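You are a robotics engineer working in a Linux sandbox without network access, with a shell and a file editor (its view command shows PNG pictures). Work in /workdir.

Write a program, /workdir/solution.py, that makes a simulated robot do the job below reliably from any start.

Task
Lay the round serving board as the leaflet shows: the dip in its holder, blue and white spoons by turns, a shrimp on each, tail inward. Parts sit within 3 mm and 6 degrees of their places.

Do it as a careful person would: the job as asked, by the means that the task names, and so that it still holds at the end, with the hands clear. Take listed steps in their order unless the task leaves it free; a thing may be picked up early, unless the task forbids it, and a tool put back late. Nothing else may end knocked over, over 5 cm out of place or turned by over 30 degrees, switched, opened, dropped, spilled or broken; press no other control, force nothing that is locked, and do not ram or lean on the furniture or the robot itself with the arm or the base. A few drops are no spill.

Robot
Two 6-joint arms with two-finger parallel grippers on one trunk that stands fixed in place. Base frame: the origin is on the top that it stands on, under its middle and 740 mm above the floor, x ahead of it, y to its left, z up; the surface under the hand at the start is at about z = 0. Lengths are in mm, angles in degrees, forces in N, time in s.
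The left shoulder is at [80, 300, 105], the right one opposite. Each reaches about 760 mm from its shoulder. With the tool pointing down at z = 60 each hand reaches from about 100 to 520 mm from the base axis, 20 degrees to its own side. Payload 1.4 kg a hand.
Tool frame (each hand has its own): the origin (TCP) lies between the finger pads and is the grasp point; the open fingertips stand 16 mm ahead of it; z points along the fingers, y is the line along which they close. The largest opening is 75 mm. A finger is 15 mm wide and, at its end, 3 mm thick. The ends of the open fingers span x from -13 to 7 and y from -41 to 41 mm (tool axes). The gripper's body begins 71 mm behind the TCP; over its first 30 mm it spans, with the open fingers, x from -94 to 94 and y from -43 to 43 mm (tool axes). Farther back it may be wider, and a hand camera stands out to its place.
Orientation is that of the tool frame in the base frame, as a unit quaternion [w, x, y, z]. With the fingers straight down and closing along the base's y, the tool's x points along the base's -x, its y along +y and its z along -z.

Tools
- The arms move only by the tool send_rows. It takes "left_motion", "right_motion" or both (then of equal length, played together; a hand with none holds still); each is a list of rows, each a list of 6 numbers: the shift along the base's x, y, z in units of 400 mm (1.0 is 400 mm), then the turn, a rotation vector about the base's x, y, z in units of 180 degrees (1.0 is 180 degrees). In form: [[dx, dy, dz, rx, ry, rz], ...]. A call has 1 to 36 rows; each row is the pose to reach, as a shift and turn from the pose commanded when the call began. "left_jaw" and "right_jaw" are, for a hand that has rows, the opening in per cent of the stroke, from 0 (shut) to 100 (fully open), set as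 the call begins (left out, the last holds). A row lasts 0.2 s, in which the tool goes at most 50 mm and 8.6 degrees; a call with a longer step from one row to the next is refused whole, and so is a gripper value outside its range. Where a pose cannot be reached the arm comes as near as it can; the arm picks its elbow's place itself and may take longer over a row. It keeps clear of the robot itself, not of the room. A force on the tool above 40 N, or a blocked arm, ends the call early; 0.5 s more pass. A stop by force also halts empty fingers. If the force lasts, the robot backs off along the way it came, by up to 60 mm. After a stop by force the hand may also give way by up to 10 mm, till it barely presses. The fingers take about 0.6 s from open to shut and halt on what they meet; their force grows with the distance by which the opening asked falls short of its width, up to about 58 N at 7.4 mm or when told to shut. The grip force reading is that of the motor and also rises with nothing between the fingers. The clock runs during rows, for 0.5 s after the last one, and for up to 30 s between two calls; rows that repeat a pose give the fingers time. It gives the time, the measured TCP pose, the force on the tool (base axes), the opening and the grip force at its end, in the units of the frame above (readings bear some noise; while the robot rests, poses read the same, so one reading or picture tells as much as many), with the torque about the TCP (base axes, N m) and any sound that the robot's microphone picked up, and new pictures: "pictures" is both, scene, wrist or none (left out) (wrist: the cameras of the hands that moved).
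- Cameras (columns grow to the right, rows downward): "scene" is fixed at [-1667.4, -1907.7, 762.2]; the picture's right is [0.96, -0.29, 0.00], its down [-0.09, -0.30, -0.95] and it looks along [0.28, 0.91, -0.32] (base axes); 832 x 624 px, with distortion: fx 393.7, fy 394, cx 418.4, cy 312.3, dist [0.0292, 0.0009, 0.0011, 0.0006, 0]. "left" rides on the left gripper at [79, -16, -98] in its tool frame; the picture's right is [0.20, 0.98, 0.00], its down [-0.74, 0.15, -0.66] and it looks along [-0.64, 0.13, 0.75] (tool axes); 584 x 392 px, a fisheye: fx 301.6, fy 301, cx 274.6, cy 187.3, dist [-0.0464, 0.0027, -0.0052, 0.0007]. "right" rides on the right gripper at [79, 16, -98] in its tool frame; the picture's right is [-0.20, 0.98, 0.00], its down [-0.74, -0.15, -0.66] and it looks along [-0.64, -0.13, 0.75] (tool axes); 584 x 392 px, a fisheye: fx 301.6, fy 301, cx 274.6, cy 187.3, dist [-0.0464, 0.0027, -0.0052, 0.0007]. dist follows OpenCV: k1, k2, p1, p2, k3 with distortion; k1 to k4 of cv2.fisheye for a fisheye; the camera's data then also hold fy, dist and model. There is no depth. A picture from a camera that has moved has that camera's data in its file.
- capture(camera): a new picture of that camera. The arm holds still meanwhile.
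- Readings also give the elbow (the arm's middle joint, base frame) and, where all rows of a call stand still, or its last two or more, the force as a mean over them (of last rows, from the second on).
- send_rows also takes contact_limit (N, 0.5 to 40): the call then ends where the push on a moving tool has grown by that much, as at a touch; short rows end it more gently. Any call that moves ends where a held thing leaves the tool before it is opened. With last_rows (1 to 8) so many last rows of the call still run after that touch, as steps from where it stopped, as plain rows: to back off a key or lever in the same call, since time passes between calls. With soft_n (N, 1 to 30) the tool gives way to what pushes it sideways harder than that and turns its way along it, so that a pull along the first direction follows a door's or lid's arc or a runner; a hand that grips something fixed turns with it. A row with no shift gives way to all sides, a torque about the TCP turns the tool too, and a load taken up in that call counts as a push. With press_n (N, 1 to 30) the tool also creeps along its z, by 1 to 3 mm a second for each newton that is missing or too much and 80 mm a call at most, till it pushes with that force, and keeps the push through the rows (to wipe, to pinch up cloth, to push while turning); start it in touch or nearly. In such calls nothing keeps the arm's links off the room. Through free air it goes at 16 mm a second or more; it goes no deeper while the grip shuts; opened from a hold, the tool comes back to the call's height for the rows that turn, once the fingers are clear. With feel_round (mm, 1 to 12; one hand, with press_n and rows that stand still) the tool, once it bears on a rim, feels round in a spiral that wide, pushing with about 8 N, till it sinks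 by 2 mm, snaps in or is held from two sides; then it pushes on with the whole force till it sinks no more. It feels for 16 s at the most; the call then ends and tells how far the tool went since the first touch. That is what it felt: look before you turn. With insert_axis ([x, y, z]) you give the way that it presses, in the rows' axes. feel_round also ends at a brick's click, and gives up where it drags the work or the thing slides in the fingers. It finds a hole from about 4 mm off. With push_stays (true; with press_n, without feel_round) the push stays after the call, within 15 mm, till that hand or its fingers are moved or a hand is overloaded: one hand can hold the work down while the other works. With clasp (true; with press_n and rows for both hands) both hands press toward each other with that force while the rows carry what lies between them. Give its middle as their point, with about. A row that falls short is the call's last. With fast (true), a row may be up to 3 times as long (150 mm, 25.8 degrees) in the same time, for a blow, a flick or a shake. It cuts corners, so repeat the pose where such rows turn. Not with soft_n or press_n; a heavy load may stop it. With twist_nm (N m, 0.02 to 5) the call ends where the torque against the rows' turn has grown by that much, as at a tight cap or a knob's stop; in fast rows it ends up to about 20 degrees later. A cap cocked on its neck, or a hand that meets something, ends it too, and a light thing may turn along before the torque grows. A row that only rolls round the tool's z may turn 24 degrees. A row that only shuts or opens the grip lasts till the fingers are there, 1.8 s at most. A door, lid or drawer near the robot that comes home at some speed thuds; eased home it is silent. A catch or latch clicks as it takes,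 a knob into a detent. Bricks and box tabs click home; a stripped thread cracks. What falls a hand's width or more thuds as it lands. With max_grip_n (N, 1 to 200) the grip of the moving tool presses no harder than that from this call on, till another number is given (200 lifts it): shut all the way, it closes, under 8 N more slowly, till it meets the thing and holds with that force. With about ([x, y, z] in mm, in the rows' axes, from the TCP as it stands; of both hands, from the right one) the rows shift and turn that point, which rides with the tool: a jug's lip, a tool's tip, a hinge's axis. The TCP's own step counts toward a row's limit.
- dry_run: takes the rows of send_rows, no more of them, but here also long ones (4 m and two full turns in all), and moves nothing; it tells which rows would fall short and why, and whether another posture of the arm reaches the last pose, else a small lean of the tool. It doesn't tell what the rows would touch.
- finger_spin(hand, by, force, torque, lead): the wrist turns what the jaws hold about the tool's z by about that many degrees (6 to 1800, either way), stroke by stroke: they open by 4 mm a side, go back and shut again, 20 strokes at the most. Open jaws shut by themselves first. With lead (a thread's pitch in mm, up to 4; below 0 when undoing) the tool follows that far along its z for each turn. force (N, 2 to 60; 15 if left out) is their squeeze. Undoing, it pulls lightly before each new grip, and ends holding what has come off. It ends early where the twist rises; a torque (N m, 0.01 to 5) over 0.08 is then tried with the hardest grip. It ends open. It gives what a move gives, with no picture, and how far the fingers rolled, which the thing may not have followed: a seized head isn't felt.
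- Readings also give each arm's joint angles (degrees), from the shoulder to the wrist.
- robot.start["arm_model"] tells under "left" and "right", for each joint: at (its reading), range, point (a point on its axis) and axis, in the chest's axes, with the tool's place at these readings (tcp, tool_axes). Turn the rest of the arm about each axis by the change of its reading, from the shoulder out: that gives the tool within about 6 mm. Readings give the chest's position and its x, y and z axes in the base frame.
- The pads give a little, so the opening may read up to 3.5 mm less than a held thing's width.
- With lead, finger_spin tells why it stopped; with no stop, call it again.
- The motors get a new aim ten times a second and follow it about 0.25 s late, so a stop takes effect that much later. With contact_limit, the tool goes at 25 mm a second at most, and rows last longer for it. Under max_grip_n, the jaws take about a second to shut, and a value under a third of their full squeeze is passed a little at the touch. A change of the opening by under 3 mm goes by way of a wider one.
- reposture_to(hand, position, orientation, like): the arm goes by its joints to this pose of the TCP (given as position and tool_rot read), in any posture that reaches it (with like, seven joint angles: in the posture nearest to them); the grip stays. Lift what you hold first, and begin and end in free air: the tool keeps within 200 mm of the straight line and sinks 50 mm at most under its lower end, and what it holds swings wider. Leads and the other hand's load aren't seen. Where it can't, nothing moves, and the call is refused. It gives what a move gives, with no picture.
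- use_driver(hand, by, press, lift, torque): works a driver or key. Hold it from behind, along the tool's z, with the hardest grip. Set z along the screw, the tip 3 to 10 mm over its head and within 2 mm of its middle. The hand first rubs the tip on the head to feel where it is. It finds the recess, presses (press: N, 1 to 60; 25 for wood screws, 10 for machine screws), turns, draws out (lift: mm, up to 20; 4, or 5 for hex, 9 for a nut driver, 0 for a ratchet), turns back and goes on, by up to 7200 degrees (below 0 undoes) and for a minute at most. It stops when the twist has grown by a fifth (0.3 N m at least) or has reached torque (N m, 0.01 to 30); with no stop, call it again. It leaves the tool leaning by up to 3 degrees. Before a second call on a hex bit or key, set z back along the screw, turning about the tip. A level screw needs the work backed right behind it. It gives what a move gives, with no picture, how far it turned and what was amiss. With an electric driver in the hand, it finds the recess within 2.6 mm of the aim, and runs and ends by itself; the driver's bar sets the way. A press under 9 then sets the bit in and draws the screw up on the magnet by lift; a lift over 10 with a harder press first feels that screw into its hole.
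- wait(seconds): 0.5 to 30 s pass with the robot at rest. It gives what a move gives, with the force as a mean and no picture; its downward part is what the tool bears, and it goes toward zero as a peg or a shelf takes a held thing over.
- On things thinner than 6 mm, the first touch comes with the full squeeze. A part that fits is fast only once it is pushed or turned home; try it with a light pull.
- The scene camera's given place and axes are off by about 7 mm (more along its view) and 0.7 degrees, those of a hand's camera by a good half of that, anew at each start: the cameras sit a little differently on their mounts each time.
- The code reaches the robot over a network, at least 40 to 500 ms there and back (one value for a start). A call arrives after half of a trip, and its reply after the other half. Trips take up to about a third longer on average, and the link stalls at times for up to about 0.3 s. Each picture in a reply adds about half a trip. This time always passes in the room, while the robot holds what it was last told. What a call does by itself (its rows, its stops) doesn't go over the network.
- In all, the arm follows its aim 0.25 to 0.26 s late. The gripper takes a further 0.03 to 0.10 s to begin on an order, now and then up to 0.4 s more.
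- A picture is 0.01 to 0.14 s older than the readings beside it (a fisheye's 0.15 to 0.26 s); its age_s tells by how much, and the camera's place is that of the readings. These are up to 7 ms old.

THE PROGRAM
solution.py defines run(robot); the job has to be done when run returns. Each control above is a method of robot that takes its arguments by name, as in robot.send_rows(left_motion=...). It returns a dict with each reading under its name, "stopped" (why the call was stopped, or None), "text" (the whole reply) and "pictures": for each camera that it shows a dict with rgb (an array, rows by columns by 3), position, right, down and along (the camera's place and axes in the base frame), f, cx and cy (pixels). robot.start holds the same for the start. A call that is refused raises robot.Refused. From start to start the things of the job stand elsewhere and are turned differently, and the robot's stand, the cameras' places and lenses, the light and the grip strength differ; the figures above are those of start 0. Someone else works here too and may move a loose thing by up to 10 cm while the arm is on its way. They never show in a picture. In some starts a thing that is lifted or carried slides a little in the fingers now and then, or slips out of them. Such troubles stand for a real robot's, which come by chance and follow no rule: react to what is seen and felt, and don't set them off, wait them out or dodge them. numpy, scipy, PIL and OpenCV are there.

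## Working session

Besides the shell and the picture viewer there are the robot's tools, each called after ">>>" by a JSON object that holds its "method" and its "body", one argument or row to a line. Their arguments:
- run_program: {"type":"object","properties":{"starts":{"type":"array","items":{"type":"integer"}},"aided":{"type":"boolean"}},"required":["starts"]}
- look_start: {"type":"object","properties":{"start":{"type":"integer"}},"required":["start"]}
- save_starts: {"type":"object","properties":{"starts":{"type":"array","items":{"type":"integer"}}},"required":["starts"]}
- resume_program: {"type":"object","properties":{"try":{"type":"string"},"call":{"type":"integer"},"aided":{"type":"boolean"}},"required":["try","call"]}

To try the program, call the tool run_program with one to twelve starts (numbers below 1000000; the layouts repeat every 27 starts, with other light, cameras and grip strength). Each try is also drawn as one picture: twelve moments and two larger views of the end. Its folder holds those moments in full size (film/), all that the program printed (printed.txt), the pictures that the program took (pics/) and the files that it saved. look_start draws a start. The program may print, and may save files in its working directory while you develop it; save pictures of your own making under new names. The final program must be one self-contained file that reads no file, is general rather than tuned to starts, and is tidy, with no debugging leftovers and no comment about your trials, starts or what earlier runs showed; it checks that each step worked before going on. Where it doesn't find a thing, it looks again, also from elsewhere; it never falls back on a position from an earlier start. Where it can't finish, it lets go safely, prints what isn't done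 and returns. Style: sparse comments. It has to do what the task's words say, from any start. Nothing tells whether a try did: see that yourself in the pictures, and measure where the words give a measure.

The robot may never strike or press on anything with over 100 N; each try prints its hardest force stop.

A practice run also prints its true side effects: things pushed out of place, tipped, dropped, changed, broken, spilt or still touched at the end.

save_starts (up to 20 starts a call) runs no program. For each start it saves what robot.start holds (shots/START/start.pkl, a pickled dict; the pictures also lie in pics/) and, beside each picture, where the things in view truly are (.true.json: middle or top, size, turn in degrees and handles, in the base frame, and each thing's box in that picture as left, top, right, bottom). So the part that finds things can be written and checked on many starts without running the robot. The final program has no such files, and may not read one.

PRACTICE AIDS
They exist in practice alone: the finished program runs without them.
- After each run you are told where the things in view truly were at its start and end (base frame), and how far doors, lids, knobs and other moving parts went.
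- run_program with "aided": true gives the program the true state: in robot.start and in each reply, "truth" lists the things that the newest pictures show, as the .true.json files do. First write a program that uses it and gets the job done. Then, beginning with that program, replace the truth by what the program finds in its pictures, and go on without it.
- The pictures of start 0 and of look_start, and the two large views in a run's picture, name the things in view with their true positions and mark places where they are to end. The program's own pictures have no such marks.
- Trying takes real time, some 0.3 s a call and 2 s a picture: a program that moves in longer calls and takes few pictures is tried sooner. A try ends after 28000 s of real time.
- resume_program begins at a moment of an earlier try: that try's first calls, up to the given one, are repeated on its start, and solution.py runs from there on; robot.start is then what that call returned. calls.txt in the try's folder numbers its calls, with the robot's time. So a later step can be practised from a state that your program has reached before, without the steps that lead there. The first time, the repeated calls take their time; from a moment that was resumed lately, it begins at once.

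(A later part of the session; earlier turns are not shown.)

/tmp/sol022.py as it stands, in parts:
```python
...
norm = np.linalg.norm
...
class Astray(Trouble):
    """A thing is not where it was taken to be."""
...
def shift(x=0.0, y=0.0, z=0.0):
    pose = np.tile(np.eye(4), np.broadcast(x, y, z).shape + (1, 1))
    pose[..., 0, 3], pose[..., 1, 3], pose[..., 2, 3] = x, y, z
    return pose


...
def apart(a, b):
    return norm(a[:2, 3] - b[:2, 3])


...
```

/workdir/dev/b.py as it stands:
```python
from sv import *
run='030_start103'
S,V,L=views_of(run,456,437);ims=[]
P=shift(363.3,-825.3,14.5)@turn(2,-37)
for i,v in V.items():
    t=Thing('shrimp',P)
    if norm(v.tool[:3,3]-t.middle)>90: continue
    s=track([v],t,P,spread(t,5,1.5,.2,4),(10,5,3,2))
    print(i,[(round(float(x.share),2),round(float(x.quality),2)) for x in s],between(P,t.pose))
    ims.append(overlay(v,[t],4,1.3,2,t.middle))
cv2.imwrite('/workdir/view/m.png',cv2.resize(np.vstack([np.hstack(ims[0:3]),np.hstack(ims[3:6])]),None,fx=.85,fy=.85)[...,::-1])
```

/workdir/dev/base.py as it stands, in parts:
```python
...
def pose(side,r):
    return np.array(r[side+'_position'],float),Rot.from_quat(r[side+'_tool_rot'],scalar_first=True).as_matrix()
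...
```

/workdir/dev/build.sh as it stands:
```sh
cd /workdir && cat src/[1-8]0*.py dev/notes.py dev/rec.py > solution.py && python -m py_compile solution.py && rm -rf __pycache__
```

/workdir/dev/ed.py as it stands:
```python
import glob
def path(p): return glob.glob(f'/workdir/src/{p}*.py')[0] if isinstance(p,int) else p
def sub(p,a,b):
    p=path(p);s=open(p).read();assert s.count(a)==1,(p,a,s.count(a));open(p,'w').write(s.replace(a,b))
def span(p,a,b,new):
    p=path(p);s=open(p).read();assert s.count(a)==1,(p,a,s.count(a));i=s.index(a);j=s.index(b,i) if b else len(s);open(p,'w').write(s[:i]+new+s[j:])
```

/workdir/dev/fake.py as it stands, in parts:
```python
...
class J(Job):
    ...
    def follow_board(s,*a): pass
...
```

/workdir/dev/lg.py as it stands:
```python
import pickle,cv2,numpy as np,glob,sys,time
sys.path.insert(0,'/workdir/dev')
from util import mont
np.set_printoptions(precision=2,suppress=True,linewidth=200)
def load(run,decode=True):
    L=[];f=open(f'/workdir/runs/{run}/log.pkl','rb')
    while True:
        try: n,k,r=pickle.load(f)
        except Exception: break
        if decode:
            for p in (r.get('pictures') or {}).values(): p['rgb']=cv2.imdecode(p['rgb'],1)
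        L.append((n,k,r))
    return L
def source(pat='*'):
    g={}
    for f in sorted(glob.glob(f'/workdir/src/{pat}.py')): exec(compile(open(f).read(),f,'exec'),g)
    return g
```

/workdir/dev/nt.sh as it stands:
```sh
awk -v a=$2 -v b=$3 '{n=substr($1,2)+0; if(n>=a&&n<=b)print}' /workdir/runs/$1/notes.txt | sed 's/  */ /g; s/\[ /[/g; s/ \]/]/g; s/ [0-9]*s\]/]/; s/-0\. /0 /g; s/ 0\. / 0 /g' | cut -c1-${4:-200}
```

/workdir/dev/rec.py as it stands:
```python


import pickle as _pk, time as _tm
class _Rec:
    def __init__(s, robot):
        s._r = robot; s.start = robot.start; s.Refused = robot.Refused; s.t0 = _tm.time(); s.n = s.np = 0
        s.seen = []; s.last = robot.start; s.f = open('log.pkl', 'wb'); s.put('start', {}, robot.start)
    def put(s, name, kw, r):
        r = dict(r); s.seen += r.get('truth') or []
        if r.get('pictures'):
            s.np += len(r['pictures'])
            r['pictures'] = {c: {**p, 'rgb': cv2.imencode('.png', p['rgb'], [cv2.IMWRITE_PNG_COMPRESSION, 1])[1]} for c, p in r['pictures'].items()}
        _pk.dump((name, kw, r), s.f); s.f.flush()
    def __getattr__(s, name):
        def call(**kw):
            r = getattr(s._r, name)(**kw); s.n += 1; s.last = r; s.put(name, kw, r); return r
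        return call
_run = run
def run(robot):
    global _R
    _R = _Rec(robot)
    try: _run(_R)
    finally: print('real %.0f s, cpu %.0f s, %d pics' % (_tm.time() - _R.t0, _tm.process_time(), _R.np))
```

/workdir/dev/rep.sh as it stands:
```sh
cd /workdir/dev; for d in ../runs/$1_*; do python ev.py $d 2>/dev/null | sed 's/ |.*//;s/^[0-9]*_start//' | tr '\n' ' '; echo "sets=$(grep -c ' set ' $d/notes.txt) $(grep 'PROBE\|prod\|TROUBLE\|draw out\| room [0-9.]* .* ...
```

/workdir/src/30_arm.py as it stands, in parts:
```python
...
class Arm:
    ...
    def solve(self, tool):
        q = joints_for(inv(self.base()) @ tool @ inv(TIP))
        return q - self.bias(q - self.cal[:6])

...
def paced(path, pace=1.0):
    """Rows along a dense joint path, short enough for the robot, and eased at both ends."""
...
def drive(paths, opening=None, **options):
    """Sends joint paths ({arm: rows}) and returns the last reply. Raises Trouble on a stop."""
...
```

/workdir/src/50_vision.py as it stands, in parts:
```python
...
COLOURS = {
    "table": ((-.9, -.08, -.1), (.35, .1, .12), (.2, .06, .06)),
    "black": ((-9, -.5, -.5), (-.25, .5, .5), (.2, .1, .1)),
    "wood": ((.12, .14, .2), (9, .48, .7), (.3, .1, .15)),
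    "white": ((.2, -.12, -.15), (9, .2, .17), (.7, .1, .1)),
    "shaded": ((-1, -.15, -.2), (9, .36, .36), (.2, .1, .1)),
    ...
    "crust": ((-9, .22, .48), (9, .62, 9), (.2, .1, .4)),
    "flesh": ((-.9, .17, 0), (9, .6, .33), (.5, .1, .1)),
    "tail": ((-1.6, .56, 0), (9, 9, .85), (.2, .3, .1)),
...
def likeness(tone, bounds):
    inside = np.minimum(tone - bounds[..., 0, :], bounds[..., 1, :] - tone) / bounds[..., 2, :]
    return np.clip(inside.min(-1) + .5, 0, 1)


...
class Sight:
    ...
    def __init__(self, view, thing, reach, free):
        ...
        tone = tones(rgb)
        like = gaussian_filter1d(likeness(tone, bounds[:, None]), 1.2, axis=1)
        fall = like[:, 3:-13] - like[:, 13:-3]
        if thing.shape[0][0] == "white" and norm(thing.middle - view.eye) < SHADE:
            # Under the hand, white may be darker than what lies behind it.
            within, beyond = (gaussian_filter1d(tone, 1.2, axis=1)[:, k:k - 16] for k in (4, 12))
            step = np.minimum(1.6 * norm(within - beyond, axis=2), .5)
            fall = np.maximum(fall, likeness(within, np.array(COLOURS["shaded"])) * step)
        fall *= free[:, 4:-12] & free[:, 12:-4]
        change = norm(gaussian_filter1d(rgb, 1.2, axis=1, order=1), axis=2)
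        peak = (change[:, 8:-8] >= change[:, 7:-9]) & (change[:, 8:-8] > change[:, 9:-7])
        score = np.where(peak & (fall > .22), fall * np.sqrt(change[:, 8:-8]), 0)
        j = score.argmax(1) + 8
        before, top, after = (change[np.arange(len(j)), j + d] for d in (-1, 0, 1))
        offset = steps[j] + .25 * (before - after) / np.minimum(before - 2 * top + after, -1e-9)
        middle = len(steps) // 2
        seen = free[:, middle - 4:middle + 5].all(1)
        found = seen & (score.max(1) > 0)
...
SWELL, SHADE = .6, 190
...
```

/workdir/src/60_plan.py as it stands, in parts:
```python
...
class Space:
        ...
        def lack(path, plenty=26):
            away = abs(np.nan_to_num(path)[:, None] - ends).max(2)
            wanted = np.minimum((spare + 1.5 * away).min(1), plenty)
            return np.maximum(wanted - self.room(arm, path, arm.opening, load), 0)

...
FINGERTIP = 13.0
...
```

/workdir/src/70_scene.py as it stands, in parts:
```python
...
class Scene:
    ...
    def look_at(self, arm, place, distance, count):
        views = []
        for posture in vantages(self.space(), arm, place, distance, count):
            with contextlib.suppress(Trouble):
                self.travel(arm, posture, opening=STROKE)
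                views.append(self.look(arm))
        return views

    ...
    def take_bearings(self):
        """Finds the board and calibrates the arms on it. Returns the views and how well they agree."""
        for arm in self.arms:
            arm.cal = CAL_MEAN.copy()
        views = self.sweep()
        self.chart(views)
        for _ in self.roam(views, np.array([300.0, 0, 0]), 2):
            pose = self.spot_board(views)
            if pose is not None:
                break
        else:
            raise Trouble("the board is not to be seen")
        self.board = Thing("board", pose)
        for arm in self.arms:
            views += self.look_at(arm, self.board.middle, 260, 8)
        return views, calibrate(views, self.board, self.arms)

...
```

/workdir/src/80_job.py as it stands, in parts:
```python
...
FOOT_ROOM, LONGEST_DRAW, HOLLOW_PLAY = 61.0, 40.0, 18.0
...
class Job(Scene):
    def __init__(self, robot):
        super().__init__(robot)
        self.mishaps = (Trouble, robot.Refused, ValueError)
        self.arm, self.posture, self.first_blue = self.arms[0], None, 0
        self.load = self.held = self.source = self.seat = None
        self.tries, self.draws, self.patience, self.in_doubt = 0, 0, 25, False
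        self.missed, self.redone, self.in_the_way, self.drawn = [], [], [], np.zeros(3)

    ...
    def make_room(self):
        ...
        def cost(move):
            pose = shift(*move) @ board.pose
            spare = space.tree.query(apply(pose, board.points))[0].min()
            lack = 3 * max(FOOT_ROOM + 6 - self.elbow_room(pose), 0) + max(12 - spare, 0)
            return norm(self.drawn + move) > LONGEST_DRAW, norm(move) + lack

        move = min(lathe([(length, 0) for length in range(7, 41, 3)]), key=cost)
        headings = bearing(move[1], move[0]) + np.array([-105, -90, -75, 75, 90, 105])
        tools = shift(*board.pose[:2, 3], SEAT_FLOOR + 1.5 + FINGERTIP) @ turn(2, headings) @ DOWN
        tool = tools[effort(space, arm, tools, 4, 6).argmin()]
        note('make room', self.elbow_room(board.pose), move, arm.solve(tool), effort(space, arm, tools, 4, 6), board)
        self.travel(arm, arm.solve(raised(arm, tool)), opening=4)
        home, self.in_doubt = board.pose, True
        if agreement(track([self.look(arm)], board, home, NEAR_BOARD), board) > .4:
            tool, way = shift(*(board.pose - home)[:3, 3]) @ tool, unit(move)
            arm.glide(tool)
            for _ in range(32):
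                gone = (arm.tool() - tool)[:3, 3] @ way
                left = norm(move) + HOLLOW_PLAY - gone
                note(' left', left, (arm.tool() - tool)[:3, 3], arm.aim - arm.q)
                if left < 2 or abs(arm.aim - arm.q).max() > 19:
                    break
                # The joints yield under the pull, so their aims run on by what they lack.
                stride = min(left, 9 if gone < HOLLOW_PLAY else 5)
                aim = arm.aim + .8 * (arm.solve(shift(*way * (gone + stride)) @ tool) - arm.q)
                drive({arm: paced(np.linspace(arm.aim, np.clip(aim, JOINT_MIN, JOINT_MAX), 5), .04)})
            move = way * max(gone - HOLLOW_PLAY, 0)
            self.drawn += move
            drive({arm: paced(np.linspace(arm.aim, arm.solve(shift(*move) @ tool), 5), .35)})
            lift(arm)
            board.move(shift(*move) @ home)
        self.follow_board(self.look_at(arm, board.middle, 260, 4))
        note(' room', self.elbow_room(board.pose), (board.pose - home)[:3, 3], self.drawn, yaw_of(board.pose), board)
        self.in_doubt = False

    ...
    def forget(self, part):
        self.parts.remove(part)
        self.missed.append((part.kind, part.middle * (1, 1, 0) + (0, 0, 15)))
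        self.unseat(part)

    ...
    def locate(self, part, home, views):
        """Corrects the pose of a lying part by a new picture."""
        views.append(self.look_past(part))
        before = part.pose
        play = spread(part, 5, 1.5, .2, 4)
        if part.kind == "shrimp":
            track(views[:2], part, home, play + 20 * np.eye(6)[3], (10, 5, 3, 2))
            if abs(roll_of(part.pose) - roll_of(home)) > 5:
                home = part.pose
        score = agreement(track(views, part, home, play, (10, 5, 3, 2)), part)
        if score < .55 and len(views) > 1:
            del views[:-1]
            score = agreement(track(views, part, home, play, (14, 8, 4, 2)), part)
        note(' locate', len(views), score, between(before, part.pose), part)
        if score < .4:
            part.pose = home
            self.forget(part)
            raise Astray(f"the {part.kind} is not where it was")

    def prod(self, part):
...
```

View /workdir/view/m.png

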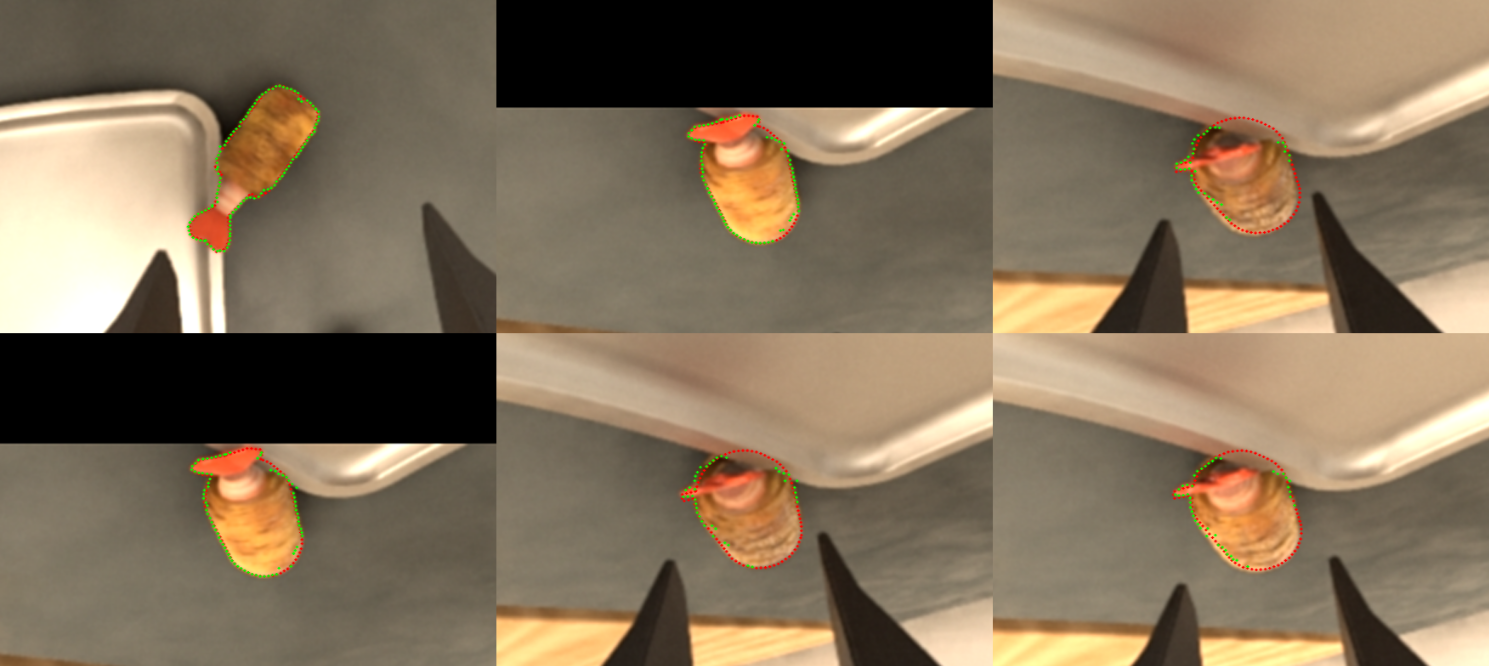

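```bash
cd /workdir/dev && cat > a.py <<'EOF'
from ed import *
sub(50,'''        fall *= free[:, 4:-12] & free[:, 12:-4]
''','''        if thing.kind == "shrimp" and thing.pose[2, 3] < 25 and norm(thing.middle - view.eye) < SHADE:
            # Seen at a flat angle, the crust may shine pale.
            like = gaussian_filter1d(likeness(tone, np.array(COLOURS["sheen"])), 1.2, axis=1)
            fall = np.maximum(fall, .4 * (like[:, 3:-13] - like[:, 13:-3]))
        fall *= free[:, 4:-12] & free[:, 12:-4]
''')
sub(50,'''    "flesh": ''','''    "sheen": ((.2, .2, .22), (9, .62, 9), (.2, .1, .1)),
    "flesh": ''')
sub(80,'''        if score < .4:
            part.pose = home
            self.forget(part)
            raise Astray(f"the {part.kind} is not where it was")
''','''        # A part that was found again where it seemed to be missing is merely hard to see from here.
        again = sum(apart(home, spot) < 8 for spot in self.blanks)
        if score < max(.4 - .1 * again, .2):
            part.pose = home
            self.blanks.append(home)
            self.forget(part)
            raise (Trouble if again else Astray)(f"the {part.kind} is not where it was")
''')
sub(80,"self.missed, self.redone, self.in_the_way, self.drawn = [], [], [], np.zeros(3)","self.missed, self.blanks, self.redone, self.in_the_way, self.drawn = [], [], [], [], np.zeros(3)")
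sub(70,"views += self.look_at(arm, self.board.middle, 260, 8)","views += self.look_at(arm, self.board.middle, np.clip(apart(arm.foot, pose) - 440, 260, 320), 8)")
EOF
python a.py; python b.py; python ev.py 030_start96 030_start17; for s in 96 17; do grep "inspect" ../runs/030_start$s/notes.txt | tail -14 | awk '{for(i=1;i<NF;i++) if($i=="fault"&&$(i+1)>.6) print}' | sed 's/  */ /g' | cut -c1-170; done; for s in 106 99 100 4; do echo $s; grep -h "  left [0-9-]" ../runs/030_start$s/notes.txt | sed 's/[][]/ /g' | awk '{printf "%.0f/%.0f ", $5, -$11}'; echo; done
```

```text
437 [(1.0, 0.97)] [-0.02 -0.43 -0.04  0.02 -0.01  0.76]
439 [(0.98, 0.92)] [ 0.18  0.63  0.89 -0.04 -0.06  0.59]
441 [(1.0, 0.65)] [ 1.18 -0.23  1.14  0.04 -0.12  0.16]
448 [(0.94, 0.94)] [ 0.4   1.19  0.61  0.   -0.05  0.67]
450 [(1.0, 0.7)] [ 1.89 -1.66  0.83  0.02 -0.09 -0.14]
452 [(1.0, 0.79)] [ 1.07 -0.48  1.14 -0.01 -0.09  0.02]
454 [(0.97, 0.43)] [ 0.75  0.55  0.98 -0.04 -0.03  0.43]
030_start96 n=14 alt worst 2.9 mm 2 deg | b1:1.6/2 b3:2.9/1 b5:1.0/0 d0:1.4/0 h0:1.0/0 s0:1.6/0 s1:0.7/0 s2:1.3/0 s3:1.6/1 s4:0.6/0 s5:1.1/0 w0:1.0/0 w2:0.9/0 w4:1.2/0
030_start17 n=14 alt worst 2.7 mm 1 deg | b1:2.0/1 b3:1.1/0 b5:2.7/1 d0:1.0/0 h0:0.0/0 s0:1.1/1 s1:1.2/1 s2:0.3/1 s3:0.5/1 s4:1.4/1 s5:1.5/1 w0:1.1/0 w2:0.8/0 w4:1.6/0
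[586 1201s] inspect blue spoon 1 0.88 0.86 free 0.6 1.62 fault 0.64 [-0.4 -1.2 -0.9] | err [-1.6 0. 0. ] yaw 0.1 true tilt 0 z [17.0, 51.0]
[586 1201s] inspect shrimp 4 0.84 0.84 free -0.84 0.79 fault 0.69 [-1.5 0.1 0.4] | err [0.8 0.1 0. ] yaw 0.4 true tilt 0 z [27.0, 56.0]
[586 1201s] inspect shrimp 0 0.91 0.91 free -0.25 0.95 fault 0.75 [-1.7 0.4 0.1] | err [-0.8 0.7 0. ] yaw 0.1 true tilt 0 z [27.0, 56.0]
[515 1028s] inspect shrimp 1 0.89 0.89 free -0.04 1.23 fault 0.66 [-1.4 -0.7 -0.6] | err [-0.8 -0.4 0. ] yaw 0.4 true tilt 0 z [27.0, 56.0]
106
-0/-0 1/0 9/0 15/0 16/2 16/4 17/5 17/7 18/9 18/10 18/12 18/12 18/13 19/14 19/14 19/15 19/16 20/17 20/18 21/18 23/19 -0/-0 4/0 9/0 15/0 15/2 16/3 16/5 17/6 17/8 17/9 18/11 18/12 22/12 24/13 25/14 28/14 32/14 35/14 38/15 38/16 40/17 41/18 44/18 44/19 47/19 
99
1/0 4/0 9/1 14/1 15/2 15/4 16/6 16/7 16/9 17/11 17/12 17/14 18/15 18/16 19/18 22/18 24/18 25/18 28/18 32/18 36/19 43/18 52/17 56/17 
100
-0/0 2/0 8/1 16/1 16/2 17/4 17/5 18/7 18/8 18/10 18/11 19/12 19/13 20/14 21/14 21/14 22/15 24/16 27/16 28/16 32/17 41/16 
4
-1/0 2/0 9/0 15/1 15/2 16/3 16/5 16/6 17/8 17/9 17/10 18/11 20/12 23/12 
```

```bash
cd /workdir/dev && cat > a.py <<'EOF'
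from ed import *
sub(80,"SEAT_FLOOR + 1.5 + FINGERTIP)","SEAT_FLOOR + 1 + FINGERTIP)")
sub(80,"abs(arm.aim - arm.q).max() > 19:","abs(arm.aim - arm.q).max() > 22:")
span(80,"                # The joints yield under the pull","                drive({arm: paced(np.linspace(arm.aim, np.clip(aim",'''                # The joints yield, so their aims run on by what they lack. A slight lift eases the pull.
                stride, rise = min(left, 9 if gone < HOLLOW_PLAY - 1 else 5), 1.6 * (gone > HOLLOW_PLAY - 4)
                aim = arm.aim + .8 * (arm.solve(shift(*way[:2] * (gone + stride), rise) @ tool) - arm.q)
''')
sub(80,"            self.drawn += move\n","")
sub(80,"        self.follow_board(self.look_at(arm, board.middle, 260, 4))\n","        self.follow_board(self.look_at(arm, board.middle, 260, 4))\n        self.drawn += (board.pose - home)[:3, 3]\n")
EOF
python a.py; sh build.sh; (python fake.py 18 & python fake.py 22; wait) | cut -c1-200
```

```text
22 hR0 dR0 bR2 bR4 wR3 wR1 wR5 sR0 sR5 sR2 sR3 sR1 sR[ 192. -729.] sR4 robot 609 s, cpu 23
18 sL[326.   3.] bL[ 95. 517.] ROOM 32 [37.  0.  0.] [-18.  -5.  41.  55.  -0.  57.] [0.4 0.4 0.4 0.4 0.4 0.5] hL0 dL0 bL0 bL4 bL2 wL3 wL1 wL5 sL3 sL4 sL0 sL5 sR1 sR2 robot 720 s, cpu 43
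```

>>> {"method": "run_program", "body": {
  "starts": [103,106,126,119,113,116,120,124,132],
  "aided": true
}}

```text
start 103: the program ran to its end; ended at 991 s after 494 calls; force stops 0; side effects: none; picture: runs/031_start103/film.png
truly, at the start (base frame, mm): round serving board middle [315.0, -410.0, 12.0], turned -88.0 degrees; baked kataifi shrimp middle [226.0, -646.0, 18.0], turned -85.0 degrees; white tasting spoon middle [168.0, 114.0, 17.0], turned 62.0 degrees; baked kataifi shrimp middle [70.0, -655.0, 14.0], turned -92.0 degrees; blue tasting spoon middle [283.0, -167.0, 17.0], turned 93.0 degrees; baked kataifi shrimp middle [286.0, -646.0, 18.0], turned -96.0 degrees; white tasting spoon middle [183.0, -49.0, 17.0], turned 57.0 degrees; baked kataifi shrimp middle [230.0, -876.0, 14.0], turned 22.0 degrees; blue tasting spoon middle [365.0, -187.0, 17.0], turned 88.0 degrees; baked kataifi shrimp middle [343.0, -646.0, 18.0], turned -88.0 degrees; white tasting spoon middle [287.0, 81.0, 17.0], turned 102.0 degrees; baked kataifi shrimp middle [355.0, -816.0, 15.0], turned -37.0 degrees; copper dip holder middle [453.0, -98.0, 14.0], turned -125.0 degrees; pepper dip cup middle [487.0, -722.0, 21.0], turned -113.0 degrees; brass crank middle [367.0, 338.0, 17.0], turned -78.0 degrees; domed brass lid middle [240.0, 350.0, 12.0], turned -90.0 degrees
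truly, at the end (base frame, mm): round serving board middle [315.0, -410.0, 12.0], turned -88.0 degrees; blue tasting spoon middle [206.0, -352.0, 34.0], turned 152.0 degrees; baked kataifi shrimp middle [243.0, -454.0, 41.0], turned -148.0 degrees; white tasting spoon middle [211.0, -476.0, 34.0], turned -148.0 degrees; blue tasting spoon middle [319.0, -534.0, 34.0], turned -88.0 degrees; baked kataifi shrimp middle [385.0, -364.0, 41.0], turned 32.0 degrees; white tasting spoon middle [310.0, -286.0, 34.0], turned 93.0 degrees; baked kataifi shrimp middle [240.0, -370.0, 41.0], turned 152.0 degrees; blue tasting spoon middle [419.0, -344.0, 34.0], turned 32.0 degrees; baked kataifi shrimp middle [389.0, -449.0, 41.0], turned -28.0 degrees; white tasting spoon middle [424.0, -467.0, 34.0], turned -28.0 degrees; baked kataifi shrimp middle [318.0, -495.0, 41.0], turned -87.0 degrees; copper dip holder middle [314.0, -410.0, 31.0], turned 179.0 degrees; pepper dip cup middle [313.0, -410.0, 49.0], turned -52.0 degrees; flanged mill foot middle [290.0, 610.0, 26.0], turned -90.0 degrees; aluminium oven tray middle [283.0, -692.0, 6.0], turned -90.0 degrees
real 1416 s, cpu 151 s, 247 pics

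start 106: the program ran to its end; ended at 1318 s after 580 calls; force stops 0; side effects: none; picture: runs/031_start106/film.png
truly, at the start (base frame, mm): round serving board middle [275.0, 249.0, 12.0], turned 178.0 degrees; blue tasting spoon middle [103.0, 480.0, 17.0], turned 109.0 degrees; baked kataifi shrimp middle [122.0, -100.0, 14.0], turned -125.0 degrees; white tasting spoon middle [112.0, 624.0, 17.0], turned 35.0 degrees; baked kataifi shrimp middle [188.0, -164.0, 18.0], turned -92.0 degrees; blue tasting spoon middle [219.0, 493.0, 17.0], turned -126.0 degrees; baked kataifi shrimp middle [243.0, -66.0, 18.0], turned -94.0 degrees; white tasting spoon middle [284.0, 675.0, 17.0], turned 101.0 degrees; baked kataifi shrimp middle [244.0, -162.0, 18.0], turned -85.0 degrees; blue tasting spoon middle [329.0, 501.0, 17.0], turned 82.0 degrees; baked kataifi shrimp middle [442.0, 29.0, 14.0], turned -25.0 degrees; white tasting spoon middle [495.0, 650.0, 17.0], turned 115.0 degrees; baked kataifi shrimp middle [303.0, -160.0, 18.0], turned -91.0 degrees; copper dip holder middle [448.0, 501.0, 14.0], turned -164.0 degrees; pepper dip cup middle [409.0, -86.0, 21.0], turned -23.0 degrees; leaflet middle [607.0, 196.0, 133.0], turned -90.0 degrees
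truly, at the end (base frame, mm): round serving board middle [312.0, 245.0, 12.0], turned 179.0 degrees; blue tasting spoon middle [371.0, 138.0, 34.0], turned -61.0 degrees; baked kataifi shrimp middle [271.0, 320.0, 41.0], turned 119.0 degrees; white tasting spoon middle [248.0, 141.0, 34.0], turned -122.0 degrees; baked kataifi shrimp middle [354.0, 318.0, 41.0], turned 58.0 degrees; blue tasting spoon middle [189.0, 248.0, 34.0], turned 178.0 degrees; baked kataifi shrimp middle [268.0, 174.0, 41.0], turned -122.0 degrees; white tasting spoon middle [250.0, 353.0, 34.0], turned 120.0 degrees; baked kataifi shrimp middle [353.0, 172.0, 41.0], turned -62.0 degrees; blue tasting spoon middle [375.0, 352.0, 34.0], turned 60.0 degrees; baked kataifi shrimp middle [396.0, 244.0, 41.0], turned -1.0 degrees; white tasting spoon middle [434.0, 244.0, 34.0], turned -1.0 degrees; baked kataifi shrimp middle [228.0, 247.0, 41.0], turned 179.0 degrees; copper dip holder middle [312.0, 246.0, 31.0], turned 7.0 degrees; pepper dip cup middle [313.0, 246.0, 49.0], turned -112.0 degrees; spacer sleeve middle [85.0, -585.0, 31.0], turned -90.0 degrees
real 1825 s, cpu 270 s, 260 pics

start 126: the program ran to its end; ended at 1156 s after 599 calls; force stops 0; side effects: none; picture: runs/031_start126/film.png
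truly, at the start (base frame, mm): round serving board middle [266.0, 271.0, 12.0], turned -178.0 degrees; blue tasting spoon middle [166.0, 543.0, 17.0], turned 91.0 degrees; baked kataifi shrimp middle [282.0, -116.0, 18.0], turned 46.0 degrees; white tasting spoon middle [49.0, 654.0, 17.0], turned -1.0 degrees; baked kataifi shrimp middle [92.0, -104.0, 14.0], turned 90.0 degrees; blue tasting spoon middle [275.0, 498.0, 17.0], turned 68.0 degrees; baked kataifi shrimp middle [287.0, 95.0, 14.0], turned -5.0 degrees; white tasting spoon middle [250.0, 647.0, 17.0], turned 76.0 degrees; baked kataifi shrimp middle [384.0, -181.0, 18.0], turned -72.0 degrees; blue tasting spoon middle [366.0, 485.0, 17.0], turned 93.0 degrees; baked kataifi shrimp middle [422.0, -103.0, 18.0], turned -169.0 degrees; white tasting spoon middle [403.0, 660.0, 17.0], turned -104.0 degrees; baked kataifi shrimp middle [441.0, -165.0, 18.0], turned -78.0 degrees; copper dip holder middle [528.0, 553.0, 14.0], turned -149.0 degrees; pepper dip cup middle [434.0, 79.0, 21.0], turned 173.0 degrees; aluminium oven tray middle [372.0, -136.0, 6.0], turned -75.0 degrees
truly, at the end (base frame, mm): round serving board middle [305.0, 269.0, 12.0], turned -176.0 degrees; blue tasting spoon middle [361.0, 381.0, 34.0], turned 63.0 degrees; baked kataifi shrimp middle [342.0, 345.0, 41.0], turned 64.0 degrees; white tasting spoon middle [249.0, 159.0, 34.0], turned -117.0 degrees; baked kataifi shrimp middle [218.0, 264.0, 41.0], turned -176.0 degrees; blue tasting spoon middle [372.0, 167.0, 34.0], turned -57.0 degrees; baked kataifi shrimp middle [389.0, 275.0, 41.0], turned 3.0 degrees; white tasting spoon middle [427.0, 278.0, 34.0], turned 4.0 degrees; baked kataifi shrimp middle [267.0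, 193.0, 41.0], turned -116.0 degrees; blue tasting spoon middle [180.0, 261.0, 34.0], turned -176.0 degrees; baked kataifi shrimp middle [257.0, 338.0, 41.0], turned 121.0 degrees; white tasting spoon middle [235.0, 373.0, 34.0], turned 122.0 degrees; baked kataifi shrimp middle [352.0, 199.0, 41.0], turned -57.0 degrees; copper dip holder middle [305.0, 269.0, 31.0], turned 155.0 degrees; pepper dip cup middle [306.0, 269.0, 49.0], turned -154.0 degrees; spacer sleeve middle [85.0, -585.0, 31.0], turned -90.0 degrees
real 1477 s, cpu 142 s, 258 pics

start 119: the program ran to its end; ended at 1377 s after 565 calls; force stops 0; side effects: none; picture: runs/031_start119/film.png
truly, at the start (base frame, mm): round serving board middle [264.0, -362.0, 12.0], turned -86.0 degrees; blue tasting spoon middle [96.0, -136.0, 17.0], turned 56.0 degrees; baked kataifi shrimp middle [102.0, -602.0, 18.0], turned -14.0 degrees; white tasting spoon middle [152.0, 33.0, 17.0], turned 14.0 degrees; baked kataifi shrimp middle [133.0, -756.0, 18.0], turned -23.0 degrees; blue tasting spoon middle [260.0, -125.0, 17.0], turned -113.0 degrees; baked kataifi shrimp middle [222.0, -618.0, 18.0], turned 32.0 degrees; white tasting spoon middle [261.0, 56.0, 17.0], turned 92.0 degrees; baked kataifi shrimp middle [202.0, -715.0, 18.0], turned -79.0 degrees; blue tasting spoon middle [391.0, -122.0, 17.0], turned 96.0 degrees; baked kataifi shrimp middle [419.0, -702.0, 14.0], turned 83.0 degrees; white tasting spoon middle [374.0, 89.0, 17.0], turned -10.0 degrees; baked kataifi shrimp middle [321.0, -753.0, 14.0], turned 23.0 degrees; copper dip holder middle [474.0, -77.0, 14.0], turned 32.0 degrees; pepper dip cup middle [404.0, -571.0, 21.0], turned 28.0 degrees; brass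 crank middle [367.0, 338.0, 17.0], turned -78.0 degrees
truly, at the end (base frame, mm): round serving board middle [280.0, -361.0, 12.0], turned -86.0 degrees; blue tasting spoon middle [290.0, -484.0, 34.0], turned -86.0 degrees; baked kataifi shrimp middle [204.0, -324.0, 41.0], turned 154.0 degrees; white tasting spoon middle [179.0, -431.0, 34.0], turned -145.0 degrees; baked kataifi shrimp middle [350.0, -313.0, 41.0], turned 33.0 degrees; blue tasting spoon middle [170.0, -307.0, 34.0], turned 154.0 degrees; baked kataifi shrimp middle [287.0, -445.0, 41.0], turned -86.0 degrees; white tasting spoon middle [393.0, -416.0, 34.0], turned -26.0 degrees; baked kataifi shrimp middle [357.0, -398.0, 41.0], turned -26.0 degrees; blue tasting spoon middle [383.0, -291.0, 34.0], turned 34.0 degrees; baked kataifi shrimp middle [211.0, -409.0, 41.0], turned -146.0 degrees; white tasting spoon middle [271.0, -238.0, 34.0], turned 94.0 degrees; baked kataifi shrimp middle [273.0, -277.0, 41.0], turned 94.0 degrees; copper dip holder middle [279.0, -361.0, 31.0], turned -144.0 degrees; pepper dip cup middle [281.0, -362.0, 49.0], turned -74.0 degrees; aluminium oven tray middle [196.0, -668.0, 6.0], turned -82.0 degrees
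real 1789 s, cpu 198 s, 257 pics

start 113: the program ran to its end; ended at 992 s after 410 calls; force stops 0; side effects: none; picture: runs/031_start113/film.png
truly, at the start (base frame, mm): round serving board middle [306.0, 225.0, 12.0], turned -84.0 degrees; blue tasting spoon middle [72.0, 434.0, 17.0], turned -151.0 degrees; baked kataifi shrimp middle [132.0, -75.0, 14.0], turned 15.0 degrees; white tasting spoon middle [143.0, 661.0, 17.0], turned 32.0 degrees; baked kataifi shrimp middle [8.0, -149.0, 14.0], turned 6.0 degrees; blue tasting spoon middle [271.0, 494.0, 17.0], turned -98.0 degrees; baked kataifi shrimp middle [311.0, -113.0, 18.0], turned 92.0 degrees; white tasting spoon middle [308.0, 607.0, 17.0], turned -6.0 degrees; baked kataifi shrimp middle [208.0, -276.0, 14.0], turned -79.0 degrees; blue tasting spoon middle [349.0, 503.0, 17.0], turned 87.0 degrees; baked kataifi shrimp middle [384.0, -30.0, 18.0], turned -75.0 degrees; white tasting spoon middle [520.0, 708.0, 17.0], turned -37.0 degrees; baked kataifi shrimp middle [400.0, -163.0, 18.0], turned 87.0 degrees; copper dip holder middle [455.0, 447.0, 14.0], turned -94.0 degrees; pepper dip cup middle [560.0, -31.0, 21.0], turned -113.0 degrees; aluminium oven tray middle [313.0, -82.0, 6.0], turned -83.0 degrees
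truly, at the end (base frame, mm): round serving board middle [306.0, 225.0, 12.0], turned -84.0 degrees; blue tasting spoon middle [207.0, 153.0, 34.0], turned -144.0 degrees; baked kataifi shrimp middle [132.0, -75.0, 14.0], turned 15.0 degrees; baked kataifi shrimp middle [8.0, -149.0, 14.0], turned 6.0 degrees; blue tasting spoon middle [292.0, 349.0, 34.0], turned 95.0 degrees; white tasting spoon middle [404.0, 297.0, 34.0], turned 36.0 degrees; baked kataifi shrimp middle [208.0, -276.0, 14.0], turned -79.0 degrees; blue tasting spoon middle [418.0, 176.0, 34.0], turned -24.0 degrees; white tasting spoon middle [546.0, 720.0, 17.0], turned -69.0 degrees; baked kataifi shrimp middle [400.0, -163.0, 18.0], turned 87.0 degrees; spacer sleeve middle [85.0, -585.0, 31.0], turned -90.0 degrees; spacer sleeve middle [125.0, -530.0, 31.0], turned -90.0 degrees; black drive hub middle [95.0, -725.0, 7.0], turned -90.0 degrees; copper hot plate middle [280.0, -635.0, 11.0], turned -90.0 degrees; brass nozzle middle [85.0, -860.0, 28.0], turned -90.0 degrees
Not done: 1 x white spoon not in place.
Not done: 6 x shrimp not in place.
real 1438 s, cpu 272 s, 208 pics

start 116: the program ran to its end; ended at 978 s after 496 calls; force stops 0; side effects: none; picture: runs/031_start116/film.png
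truly, at the start (base frame, mm): round serving board middle [335.0, -357.0, 12.0], turned 87.0 degrees; blue tasting spoon middle [186.0, -59.0, 17.0], turned 91.0 degrees; baked kataifi shrimp middle [10.0, -501.0, 14.0], turned 62.0 degrees; white tasting spoon middle [123.0, 86.0, 17.0], turned 64.0 degrees; baked kataifi shrimp middle [58.0, -725.0, 14.0], turned 81.0 degrees; blue tasting spoon middle [297.0, -100.0, 17.0], turned 85.0 degrees; baked kataifi shrimp middle [256.0, -644.0, 18.0], turned 69.0 degrees; white tasting spoon middle [301.0, 62.0, 17.0], turned 83.0 degrees; baked kataifi shrimp middle [284.0, -742.0, 18.0], turned -87.0 degrees; blue tasting spoon middle [368.0, -112.0, 17.0], turned 90.0 degrees; baked kataifi shrimp middle [343.0, -646.0, 18.0], turned -88.0 degrees; white tasting spoon middle [489.0, 50.0, 17.0], turned -164.0 degrees; baked kataifi shrimp middle [344.0, -742.0, 18.0], turned -93.0 degrees; copper dip holder middle [448.0, -156.0, 14.0], turned 105.0 degrees; pepper dip cup middle [479.0, -658.0, 21.0], turned 123.0 degrees; brass crank middle [367.0, 338.0, 17.0], turned -78.0 degrees
truly, at the end (base frame, mm): round serving board middle [335.0, -357.0, 12.0], turned 87.0 degrees; blue tasting spoon middle [226.0, -414.0, 34.0], turned -153.0 degrees; baked kataifi shrimp middle [265.0, -310.0, 41.0], turned 147.0 degrees; white tasting spoon middle [329.0, -480.0, 34.0], turned -93.0 degrees; baked kataifi shrimp middle [260.0, -396.0, 41.0], turned -153.0 degrees; blue tasting spoon middle [342.0, -233.0, 34.0], turned 87.0 degrees; baked kataifi shrimp middle [339.0, -273.0, 41.0], turned 87.0 degrees; white tasting spoon middle [444.0, -301.0, 34.0], turned 27.0 degrees; baked kataifi shrimp middle [409.0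, -319.0, 41.0], turned 27.0 degrees; blue tasting spoon middle [440.0, -426.0, 34.0], turned -33.0 degrees; baked kataifi shrimp middle [331.0, -440.0, 41.0], turned -93.0 degrees; white tasting spoon middle [231.0, -289.0, 34.0], turned 147.0 degrees; baked kataifi shrimp middle [405.0, -403.0, 41.0], turned -31.0 degrees; copper dip holder middle [336.0, -357.0, 31.0], turned -94.0 degrees; pepper dip cup middle [336.0, -357.0, 49.0], turned 30.0 degrees; brass barrel middle [300.0, 460.0, 50.0], turned -90.0 degrees
real 1563 s, cpu 228 s, 248 pics

start 120: the program ran to its end; ended at 966 s after 482 calls; force stops 0; side effects: none; picture: runs/031_start120/film.png
truly, at the start (base frame, mm): round serving board middle [260.0, 34.0, 12.0], turned 20.0 degrees; blue tasting spoon middle [210.0, 286.0, 17.0], turned 93.0 degrees; baked kataifi shrimp middle [143.0, -218.0, 14.0], turned 113.0 degrees; white tasting spoon middle [190.0, 479.0, 17.0], turned -2.0 degrees; baked kataifi shrimp middle [228.0, -342.0, 18.0], turned -94.0 degrees; blue tasting spoon middle [300.0, 295.0, 17.0], turned 76.0 degrees; baked kataifi shrimp middle [247.0, -223.0, 18.0], turned -2.0 degrees; white tasting spoon middle [309.0, 485.0, 17.0], turned 93.0 degrees; baked kataifi shrimp middle [292.0, -338.0, 18.0], turned 50.0 degrees; blue tasting spoon middle [377.0, 335.0, 17.0], turned 90.0 degrees; baked kataifi shrimp middle [343.0, -246.0, 18.0], turned -88.0 degrees; white tasting spoon middle [450.0, 486.0, 17.0], turned -2.0 degrees; baked kataifi shrimp middle [418.0, -193.0, 14.0], turned -102.0 degrees; copper dip holder middle [489.0, 340.0, 14.0], turned -83.0 degrees; pepper dip cup middle [554.0, -282.0, 21.0], turned 56.0 degrees; aluminium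 oven tray middle [285.0, -295.0, 6.0], turned -90.0 degrees
truly, at the end (base frame, mm): round serving board middle [260.0, 34.0, 12.0], turned 20.0 degrees; blue tasting spoon middle [166.0, 114.0, 34.0], turned 140.0 degrees; baked kataifi shrimp middle [196.0, 89.0, 41.0], turned 139.0 degrees; white tasting spoon middle [143.0, -7.0, 34.0], turned -160.0 degrees; baked kataifi shrimp middle [180.0, 5.0, 41.0], turned -161.0 degrees; blue tasting spoon middle [238.0, -88.0, 34.0], turned -101.0 degrees; baked kataifi shrimp middle [276.0, 117.0, 41.0], turned 80.0 degrees; white tasting spoon middle [283.0, 156.0, 34.0], turned 79.0 degrees; baked kataifi shrimp middle [339.0, 62.0, 41.0], turned 19.0 degrees; blue tasting spoon middle [376.0, 76.0, 34.0], turned 20.0 degrees; baked kataifi shrimp middle [245.0, -50.0, 41.0], turned -101.0 degrees; white tasting spoon middle [354.0, -46.0, 34.0], turned -40.0 degrees; baked kataifi shrimp middle [325.0, -20.0, 41.0], turned -41.0 degrees; copper dip holder middle [261.0, 33.0, 31.0], turned -171.0 degrees; pepper dip cup middle [261.0, 33.0, 49.0], turned 106.0 degrees; spacer sleeve middle [125.0, -730.0, 31.0], turned -90.0 degrees
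real 1263 s, cpu 120 s, 239 pics

start 124: the program ran to its end; ended at 1058 s after 517 calls; force stops 0; side effects: none; picture: runs/031_start124/film.png
truly, at the start (base frame, mm): round serving board middle [313.0, 189.0, 12.0], turned -96.0 degrees; blue tasting spoon middle [127.0, 452.0, 17.0], turned -90.0 degrees; baked kataifi shrimp middle [230.0, -74.0, 18.0], turned -92.0 degrees; white tasting spoon middle [105.0, 667.0, 17.0], turned -179.0 degrees; baked kataifi shrimp middle [214.0, -165.0, 18.0], turned 58.0 degrees; blue tasting spoon middle [220.0, 441.0, 17.0], turned 81.0 degrees; baked kataifi shrimp middle [322.0, -103.0, 18.0], turned -15.0 degrees; white tasting spoon middle [262.0, 655.0, 17.0], turned 62.0 degrees; baked kataifi shrimp middle [276.0, -176.0, 18.0], turned -94.0 degrees; blue tasting spoon middle [414.0, 525.0, 17.0], turned 82.0 degrees; baked kataifi shrimp middle [412.0, -30.0, 14.0], turned -43.0 degrees; white tasting spoon middle [419.0, 724.0, 17.0], turned 130.0 degrees; baked kataifi shrimp middle [486.0, -178.0, 14.0], turned -126.0 degrees; copper dip holder middle [546.0, 549.0, 14.0], turned 46.0 degrees; pepper dip cup middle [101.0, -41.0, 21.0], turned -93.0 degrees; aluminium oven tray middle [283.0, -129.0, 6.0], turned -97.0 degrees
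truly, at the end (base frame, mm): round serving board middle [313.0, 189.0, 12.0], turned -96.0 degrees; blue tasting spoon middle [212.0, 263.0, 34.0], turned 144.0 degrees; baked kataifi shrimp middle [320.0, 273.0, 41.0], turned 84.0 degrees; white tasting spoon middle [199.0, 139.0, 34.0], turned -157.0 degrees; baked kataifi shrimp middle [244.0, 240.0, 41.0], turned 144.0 degrees; blue tasting spoon middle [300.0, 66.0, 34.0], turned -96.0 degrees; baked kataifi shrimp middle [389.0, 223.0, 41.0], turned 23.0 degrees; white tasting spoon middle [325.0, 312.0, 34.0], turned 84.0 degrees; baked kataifi shrimp middle [235.0, 154.0, 41.0], turned -156.0 degrees; blue tasting spoon middle [424.0, 239.0, 34.0], turned 24.0 degrees; baked kataifi shrimp middle [381.0, 140.0, 41.0], turned -37.0 degrees; white tasting spoon middle [411.0, 116.0, 34.0], turned -36.0 degrees; baked kataifi shrimp middle [304.0, 104.0, 41.0], turned -96.0 degrees; copper dip holder middle [312.0, 189.0, 31.0], turned -19.0 degrees; pepper dip cup middle [313.0, 189.0, 49.0], turned -26.0 degrees; spacer sleeve middle [85.0, -585.0, 31.0], turned -90.0 degrees
real 1599 s, cpu 197 s, 254 pics

start 132: the program ran to its end; ended at 1099 s after 519 calls; force stops 0; side effects: none; picture: runs/031_start132/film.png
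truly, at the start (base frame, mm): round serving board middle [303.0, 252.0, 12.0], turned -87.0 degrees; blue tasting spoon middle [184.0, 460.0, 17.0], turned 14.0 degrees; baked kataifi shrimp middle [214.0, -44.0, 18.0], turned 49.0 degrees; white tasting spoon middle [73.0, 571.0, 17.0], turned -93.0 degrees; baked kataifi shrimp middle [229.0, -277.0, 14.0], turned -7.0 degrees; blue tasting spoon middle [295.0, 491.0, 17.0], turned 85.0 degrees; baked kataifi shrimp middle [286.0, -46.0, 18.0], turned -96.0 degrees; white tasting spoon middle [221.0, 595.0, 17.0], turned 84.0 degrees; baked kataifi shrimp middle [279.0, -157.0, 18.0], turned -63.0 degrees; blue tasting spoon middle [396.0, 485.0, 17.0], turned 108.0 degrees; baked kataifi shrimp middle [343.0, -46.0, 18.0], turned -88.0 degrees; white tasting spoon middle [493.0, 661.0, 17.0], turned 65.0 degrees; baked kataifi shrimp middle [551.0, -57.0, 14.0], turned -13.0 degrees; copper dip holder middle [490.0, 524.0, 14.0], turned -150.0 degrees; pepper dip cup middle [307.0, 56.0, 21.0], turned -6.0 degrees; aluminium oven tray middle [285.0, -95.0, 6.0], turned -90.0 degrees
truly, at the end (base frame, mm): round serving board middle [303.0, 252.0, 12.0], turned -87.0 degrees; blue tasting spoon middle [309.0, 129.0, 34.0], turned -87.0 degrees; baked kataifi shrimp middle [232.0, 205.0, 41.0], turned -147.0 degrees; white tasting spoon middle [198.0, 184.0, 34.0], turned -147.0 degrees; baked kataifi shrimp middle [226.0, 291.0, 41.0], turned 154.0 degrees; blue tasting spoon middle [405.0, 319.0, 34.0], turned 34.0 degrees; baked kataifi shrimp middle [298.0, 337.0, 41.0], turned 93.0 degrees; white tasting spoon middle [296.0, 375.0, 34.0], turned 93.0 degrees; baked kataifi shrimp middle [373.0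, 300.0, 41.0], turned 32.0 degrees; blue tasting spoon middle [191.0, 308.0, 34.0], turned 153.0 degrees; baked kataifi shrimp middle [307.0, 168.0, 41.0], turned -87.0 degrees; white tasting spoon middle [412.0, 197.0, 34.0], turned -26.0 degrees; baked kataifi shrimp middle [379.0, 215.0, 41.0], turned -27.0 degrees; copper dip holder middle [303.0, 253.0, 31.0], turned -176.0 degrees; pepper dip cup middle [303.0, 253.0, 49.0], turned 41.0 degrees; spacer sleeve middle [85.0, -585.0, 31.0], turned -90.0 degrees
real 1640 s, cpu 226 s, 256 pics
```

```bash
cd /workdir && sh dev/rep.sh 031 2>&1 | tail -60
```

```text
103 n=14 alt worst 2.1 mm 1 deg sets=14 456 shrimp is not where it was|
106 n=14 alt worst 2.1 mm 1 deg sets=14 112 room 56.86 [26.7 -3.1 0. ] [26.7 -3.1|139 room 66.84 [10. -0.3 -0. ] [36.6 -3.4|141 holder is not where it was|156 held thing left tool|157 holder is not in fingers|
113 n=7 alt worst 2.0 mm 1 deg sets=7 154 held thing left tool|155 blue spoon is not in fingers|175 draw out [-16. 27.7 0. ] 136.67 63.16|288 held thing left tool|289 white spoon is not in fingers|328 prod -17.53 left [456.1 702.3 17.3] [|349 prod inf left [496.4 752.5 19. ] [528|349 no hand can take white spoon|353 prod inf left [495.7 752.4 19. ] [527|353 no hand can take white spoon|
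116 n=14 alt worst 2.2 mm 2 deg sets=14 
119 n=14 alt worst 2.2 mm 1 deg sets=15 93 room 57.81 [ 9.1 -0. 0. ] [ 9.1 -0. 0.|122 room 63.65 [6.3 0.5 0. ] [15.4 0.4 0.|
120 n=14 alt worst 1.6 mm 1 deg sets=14 224 held thing left tool|225 white spoon is not in fingers|
124 n=14 alt worst 2.0 mm 1 deg sets=15 
126 n=14 alt worst 2.8 mm 3 deg sets=14 136 room 43.04 [17.6 -0.5 0. ] [17.6 -0.5|174 room 57.63 [14.5 -0.7 -0. ] [32.1 -1.|202 room 63.75 [ 6.1 0.1 -0. ] [38.2 -1.1|
132 n=14 alt worst 2.2 mm 1 deg sets=15 
```

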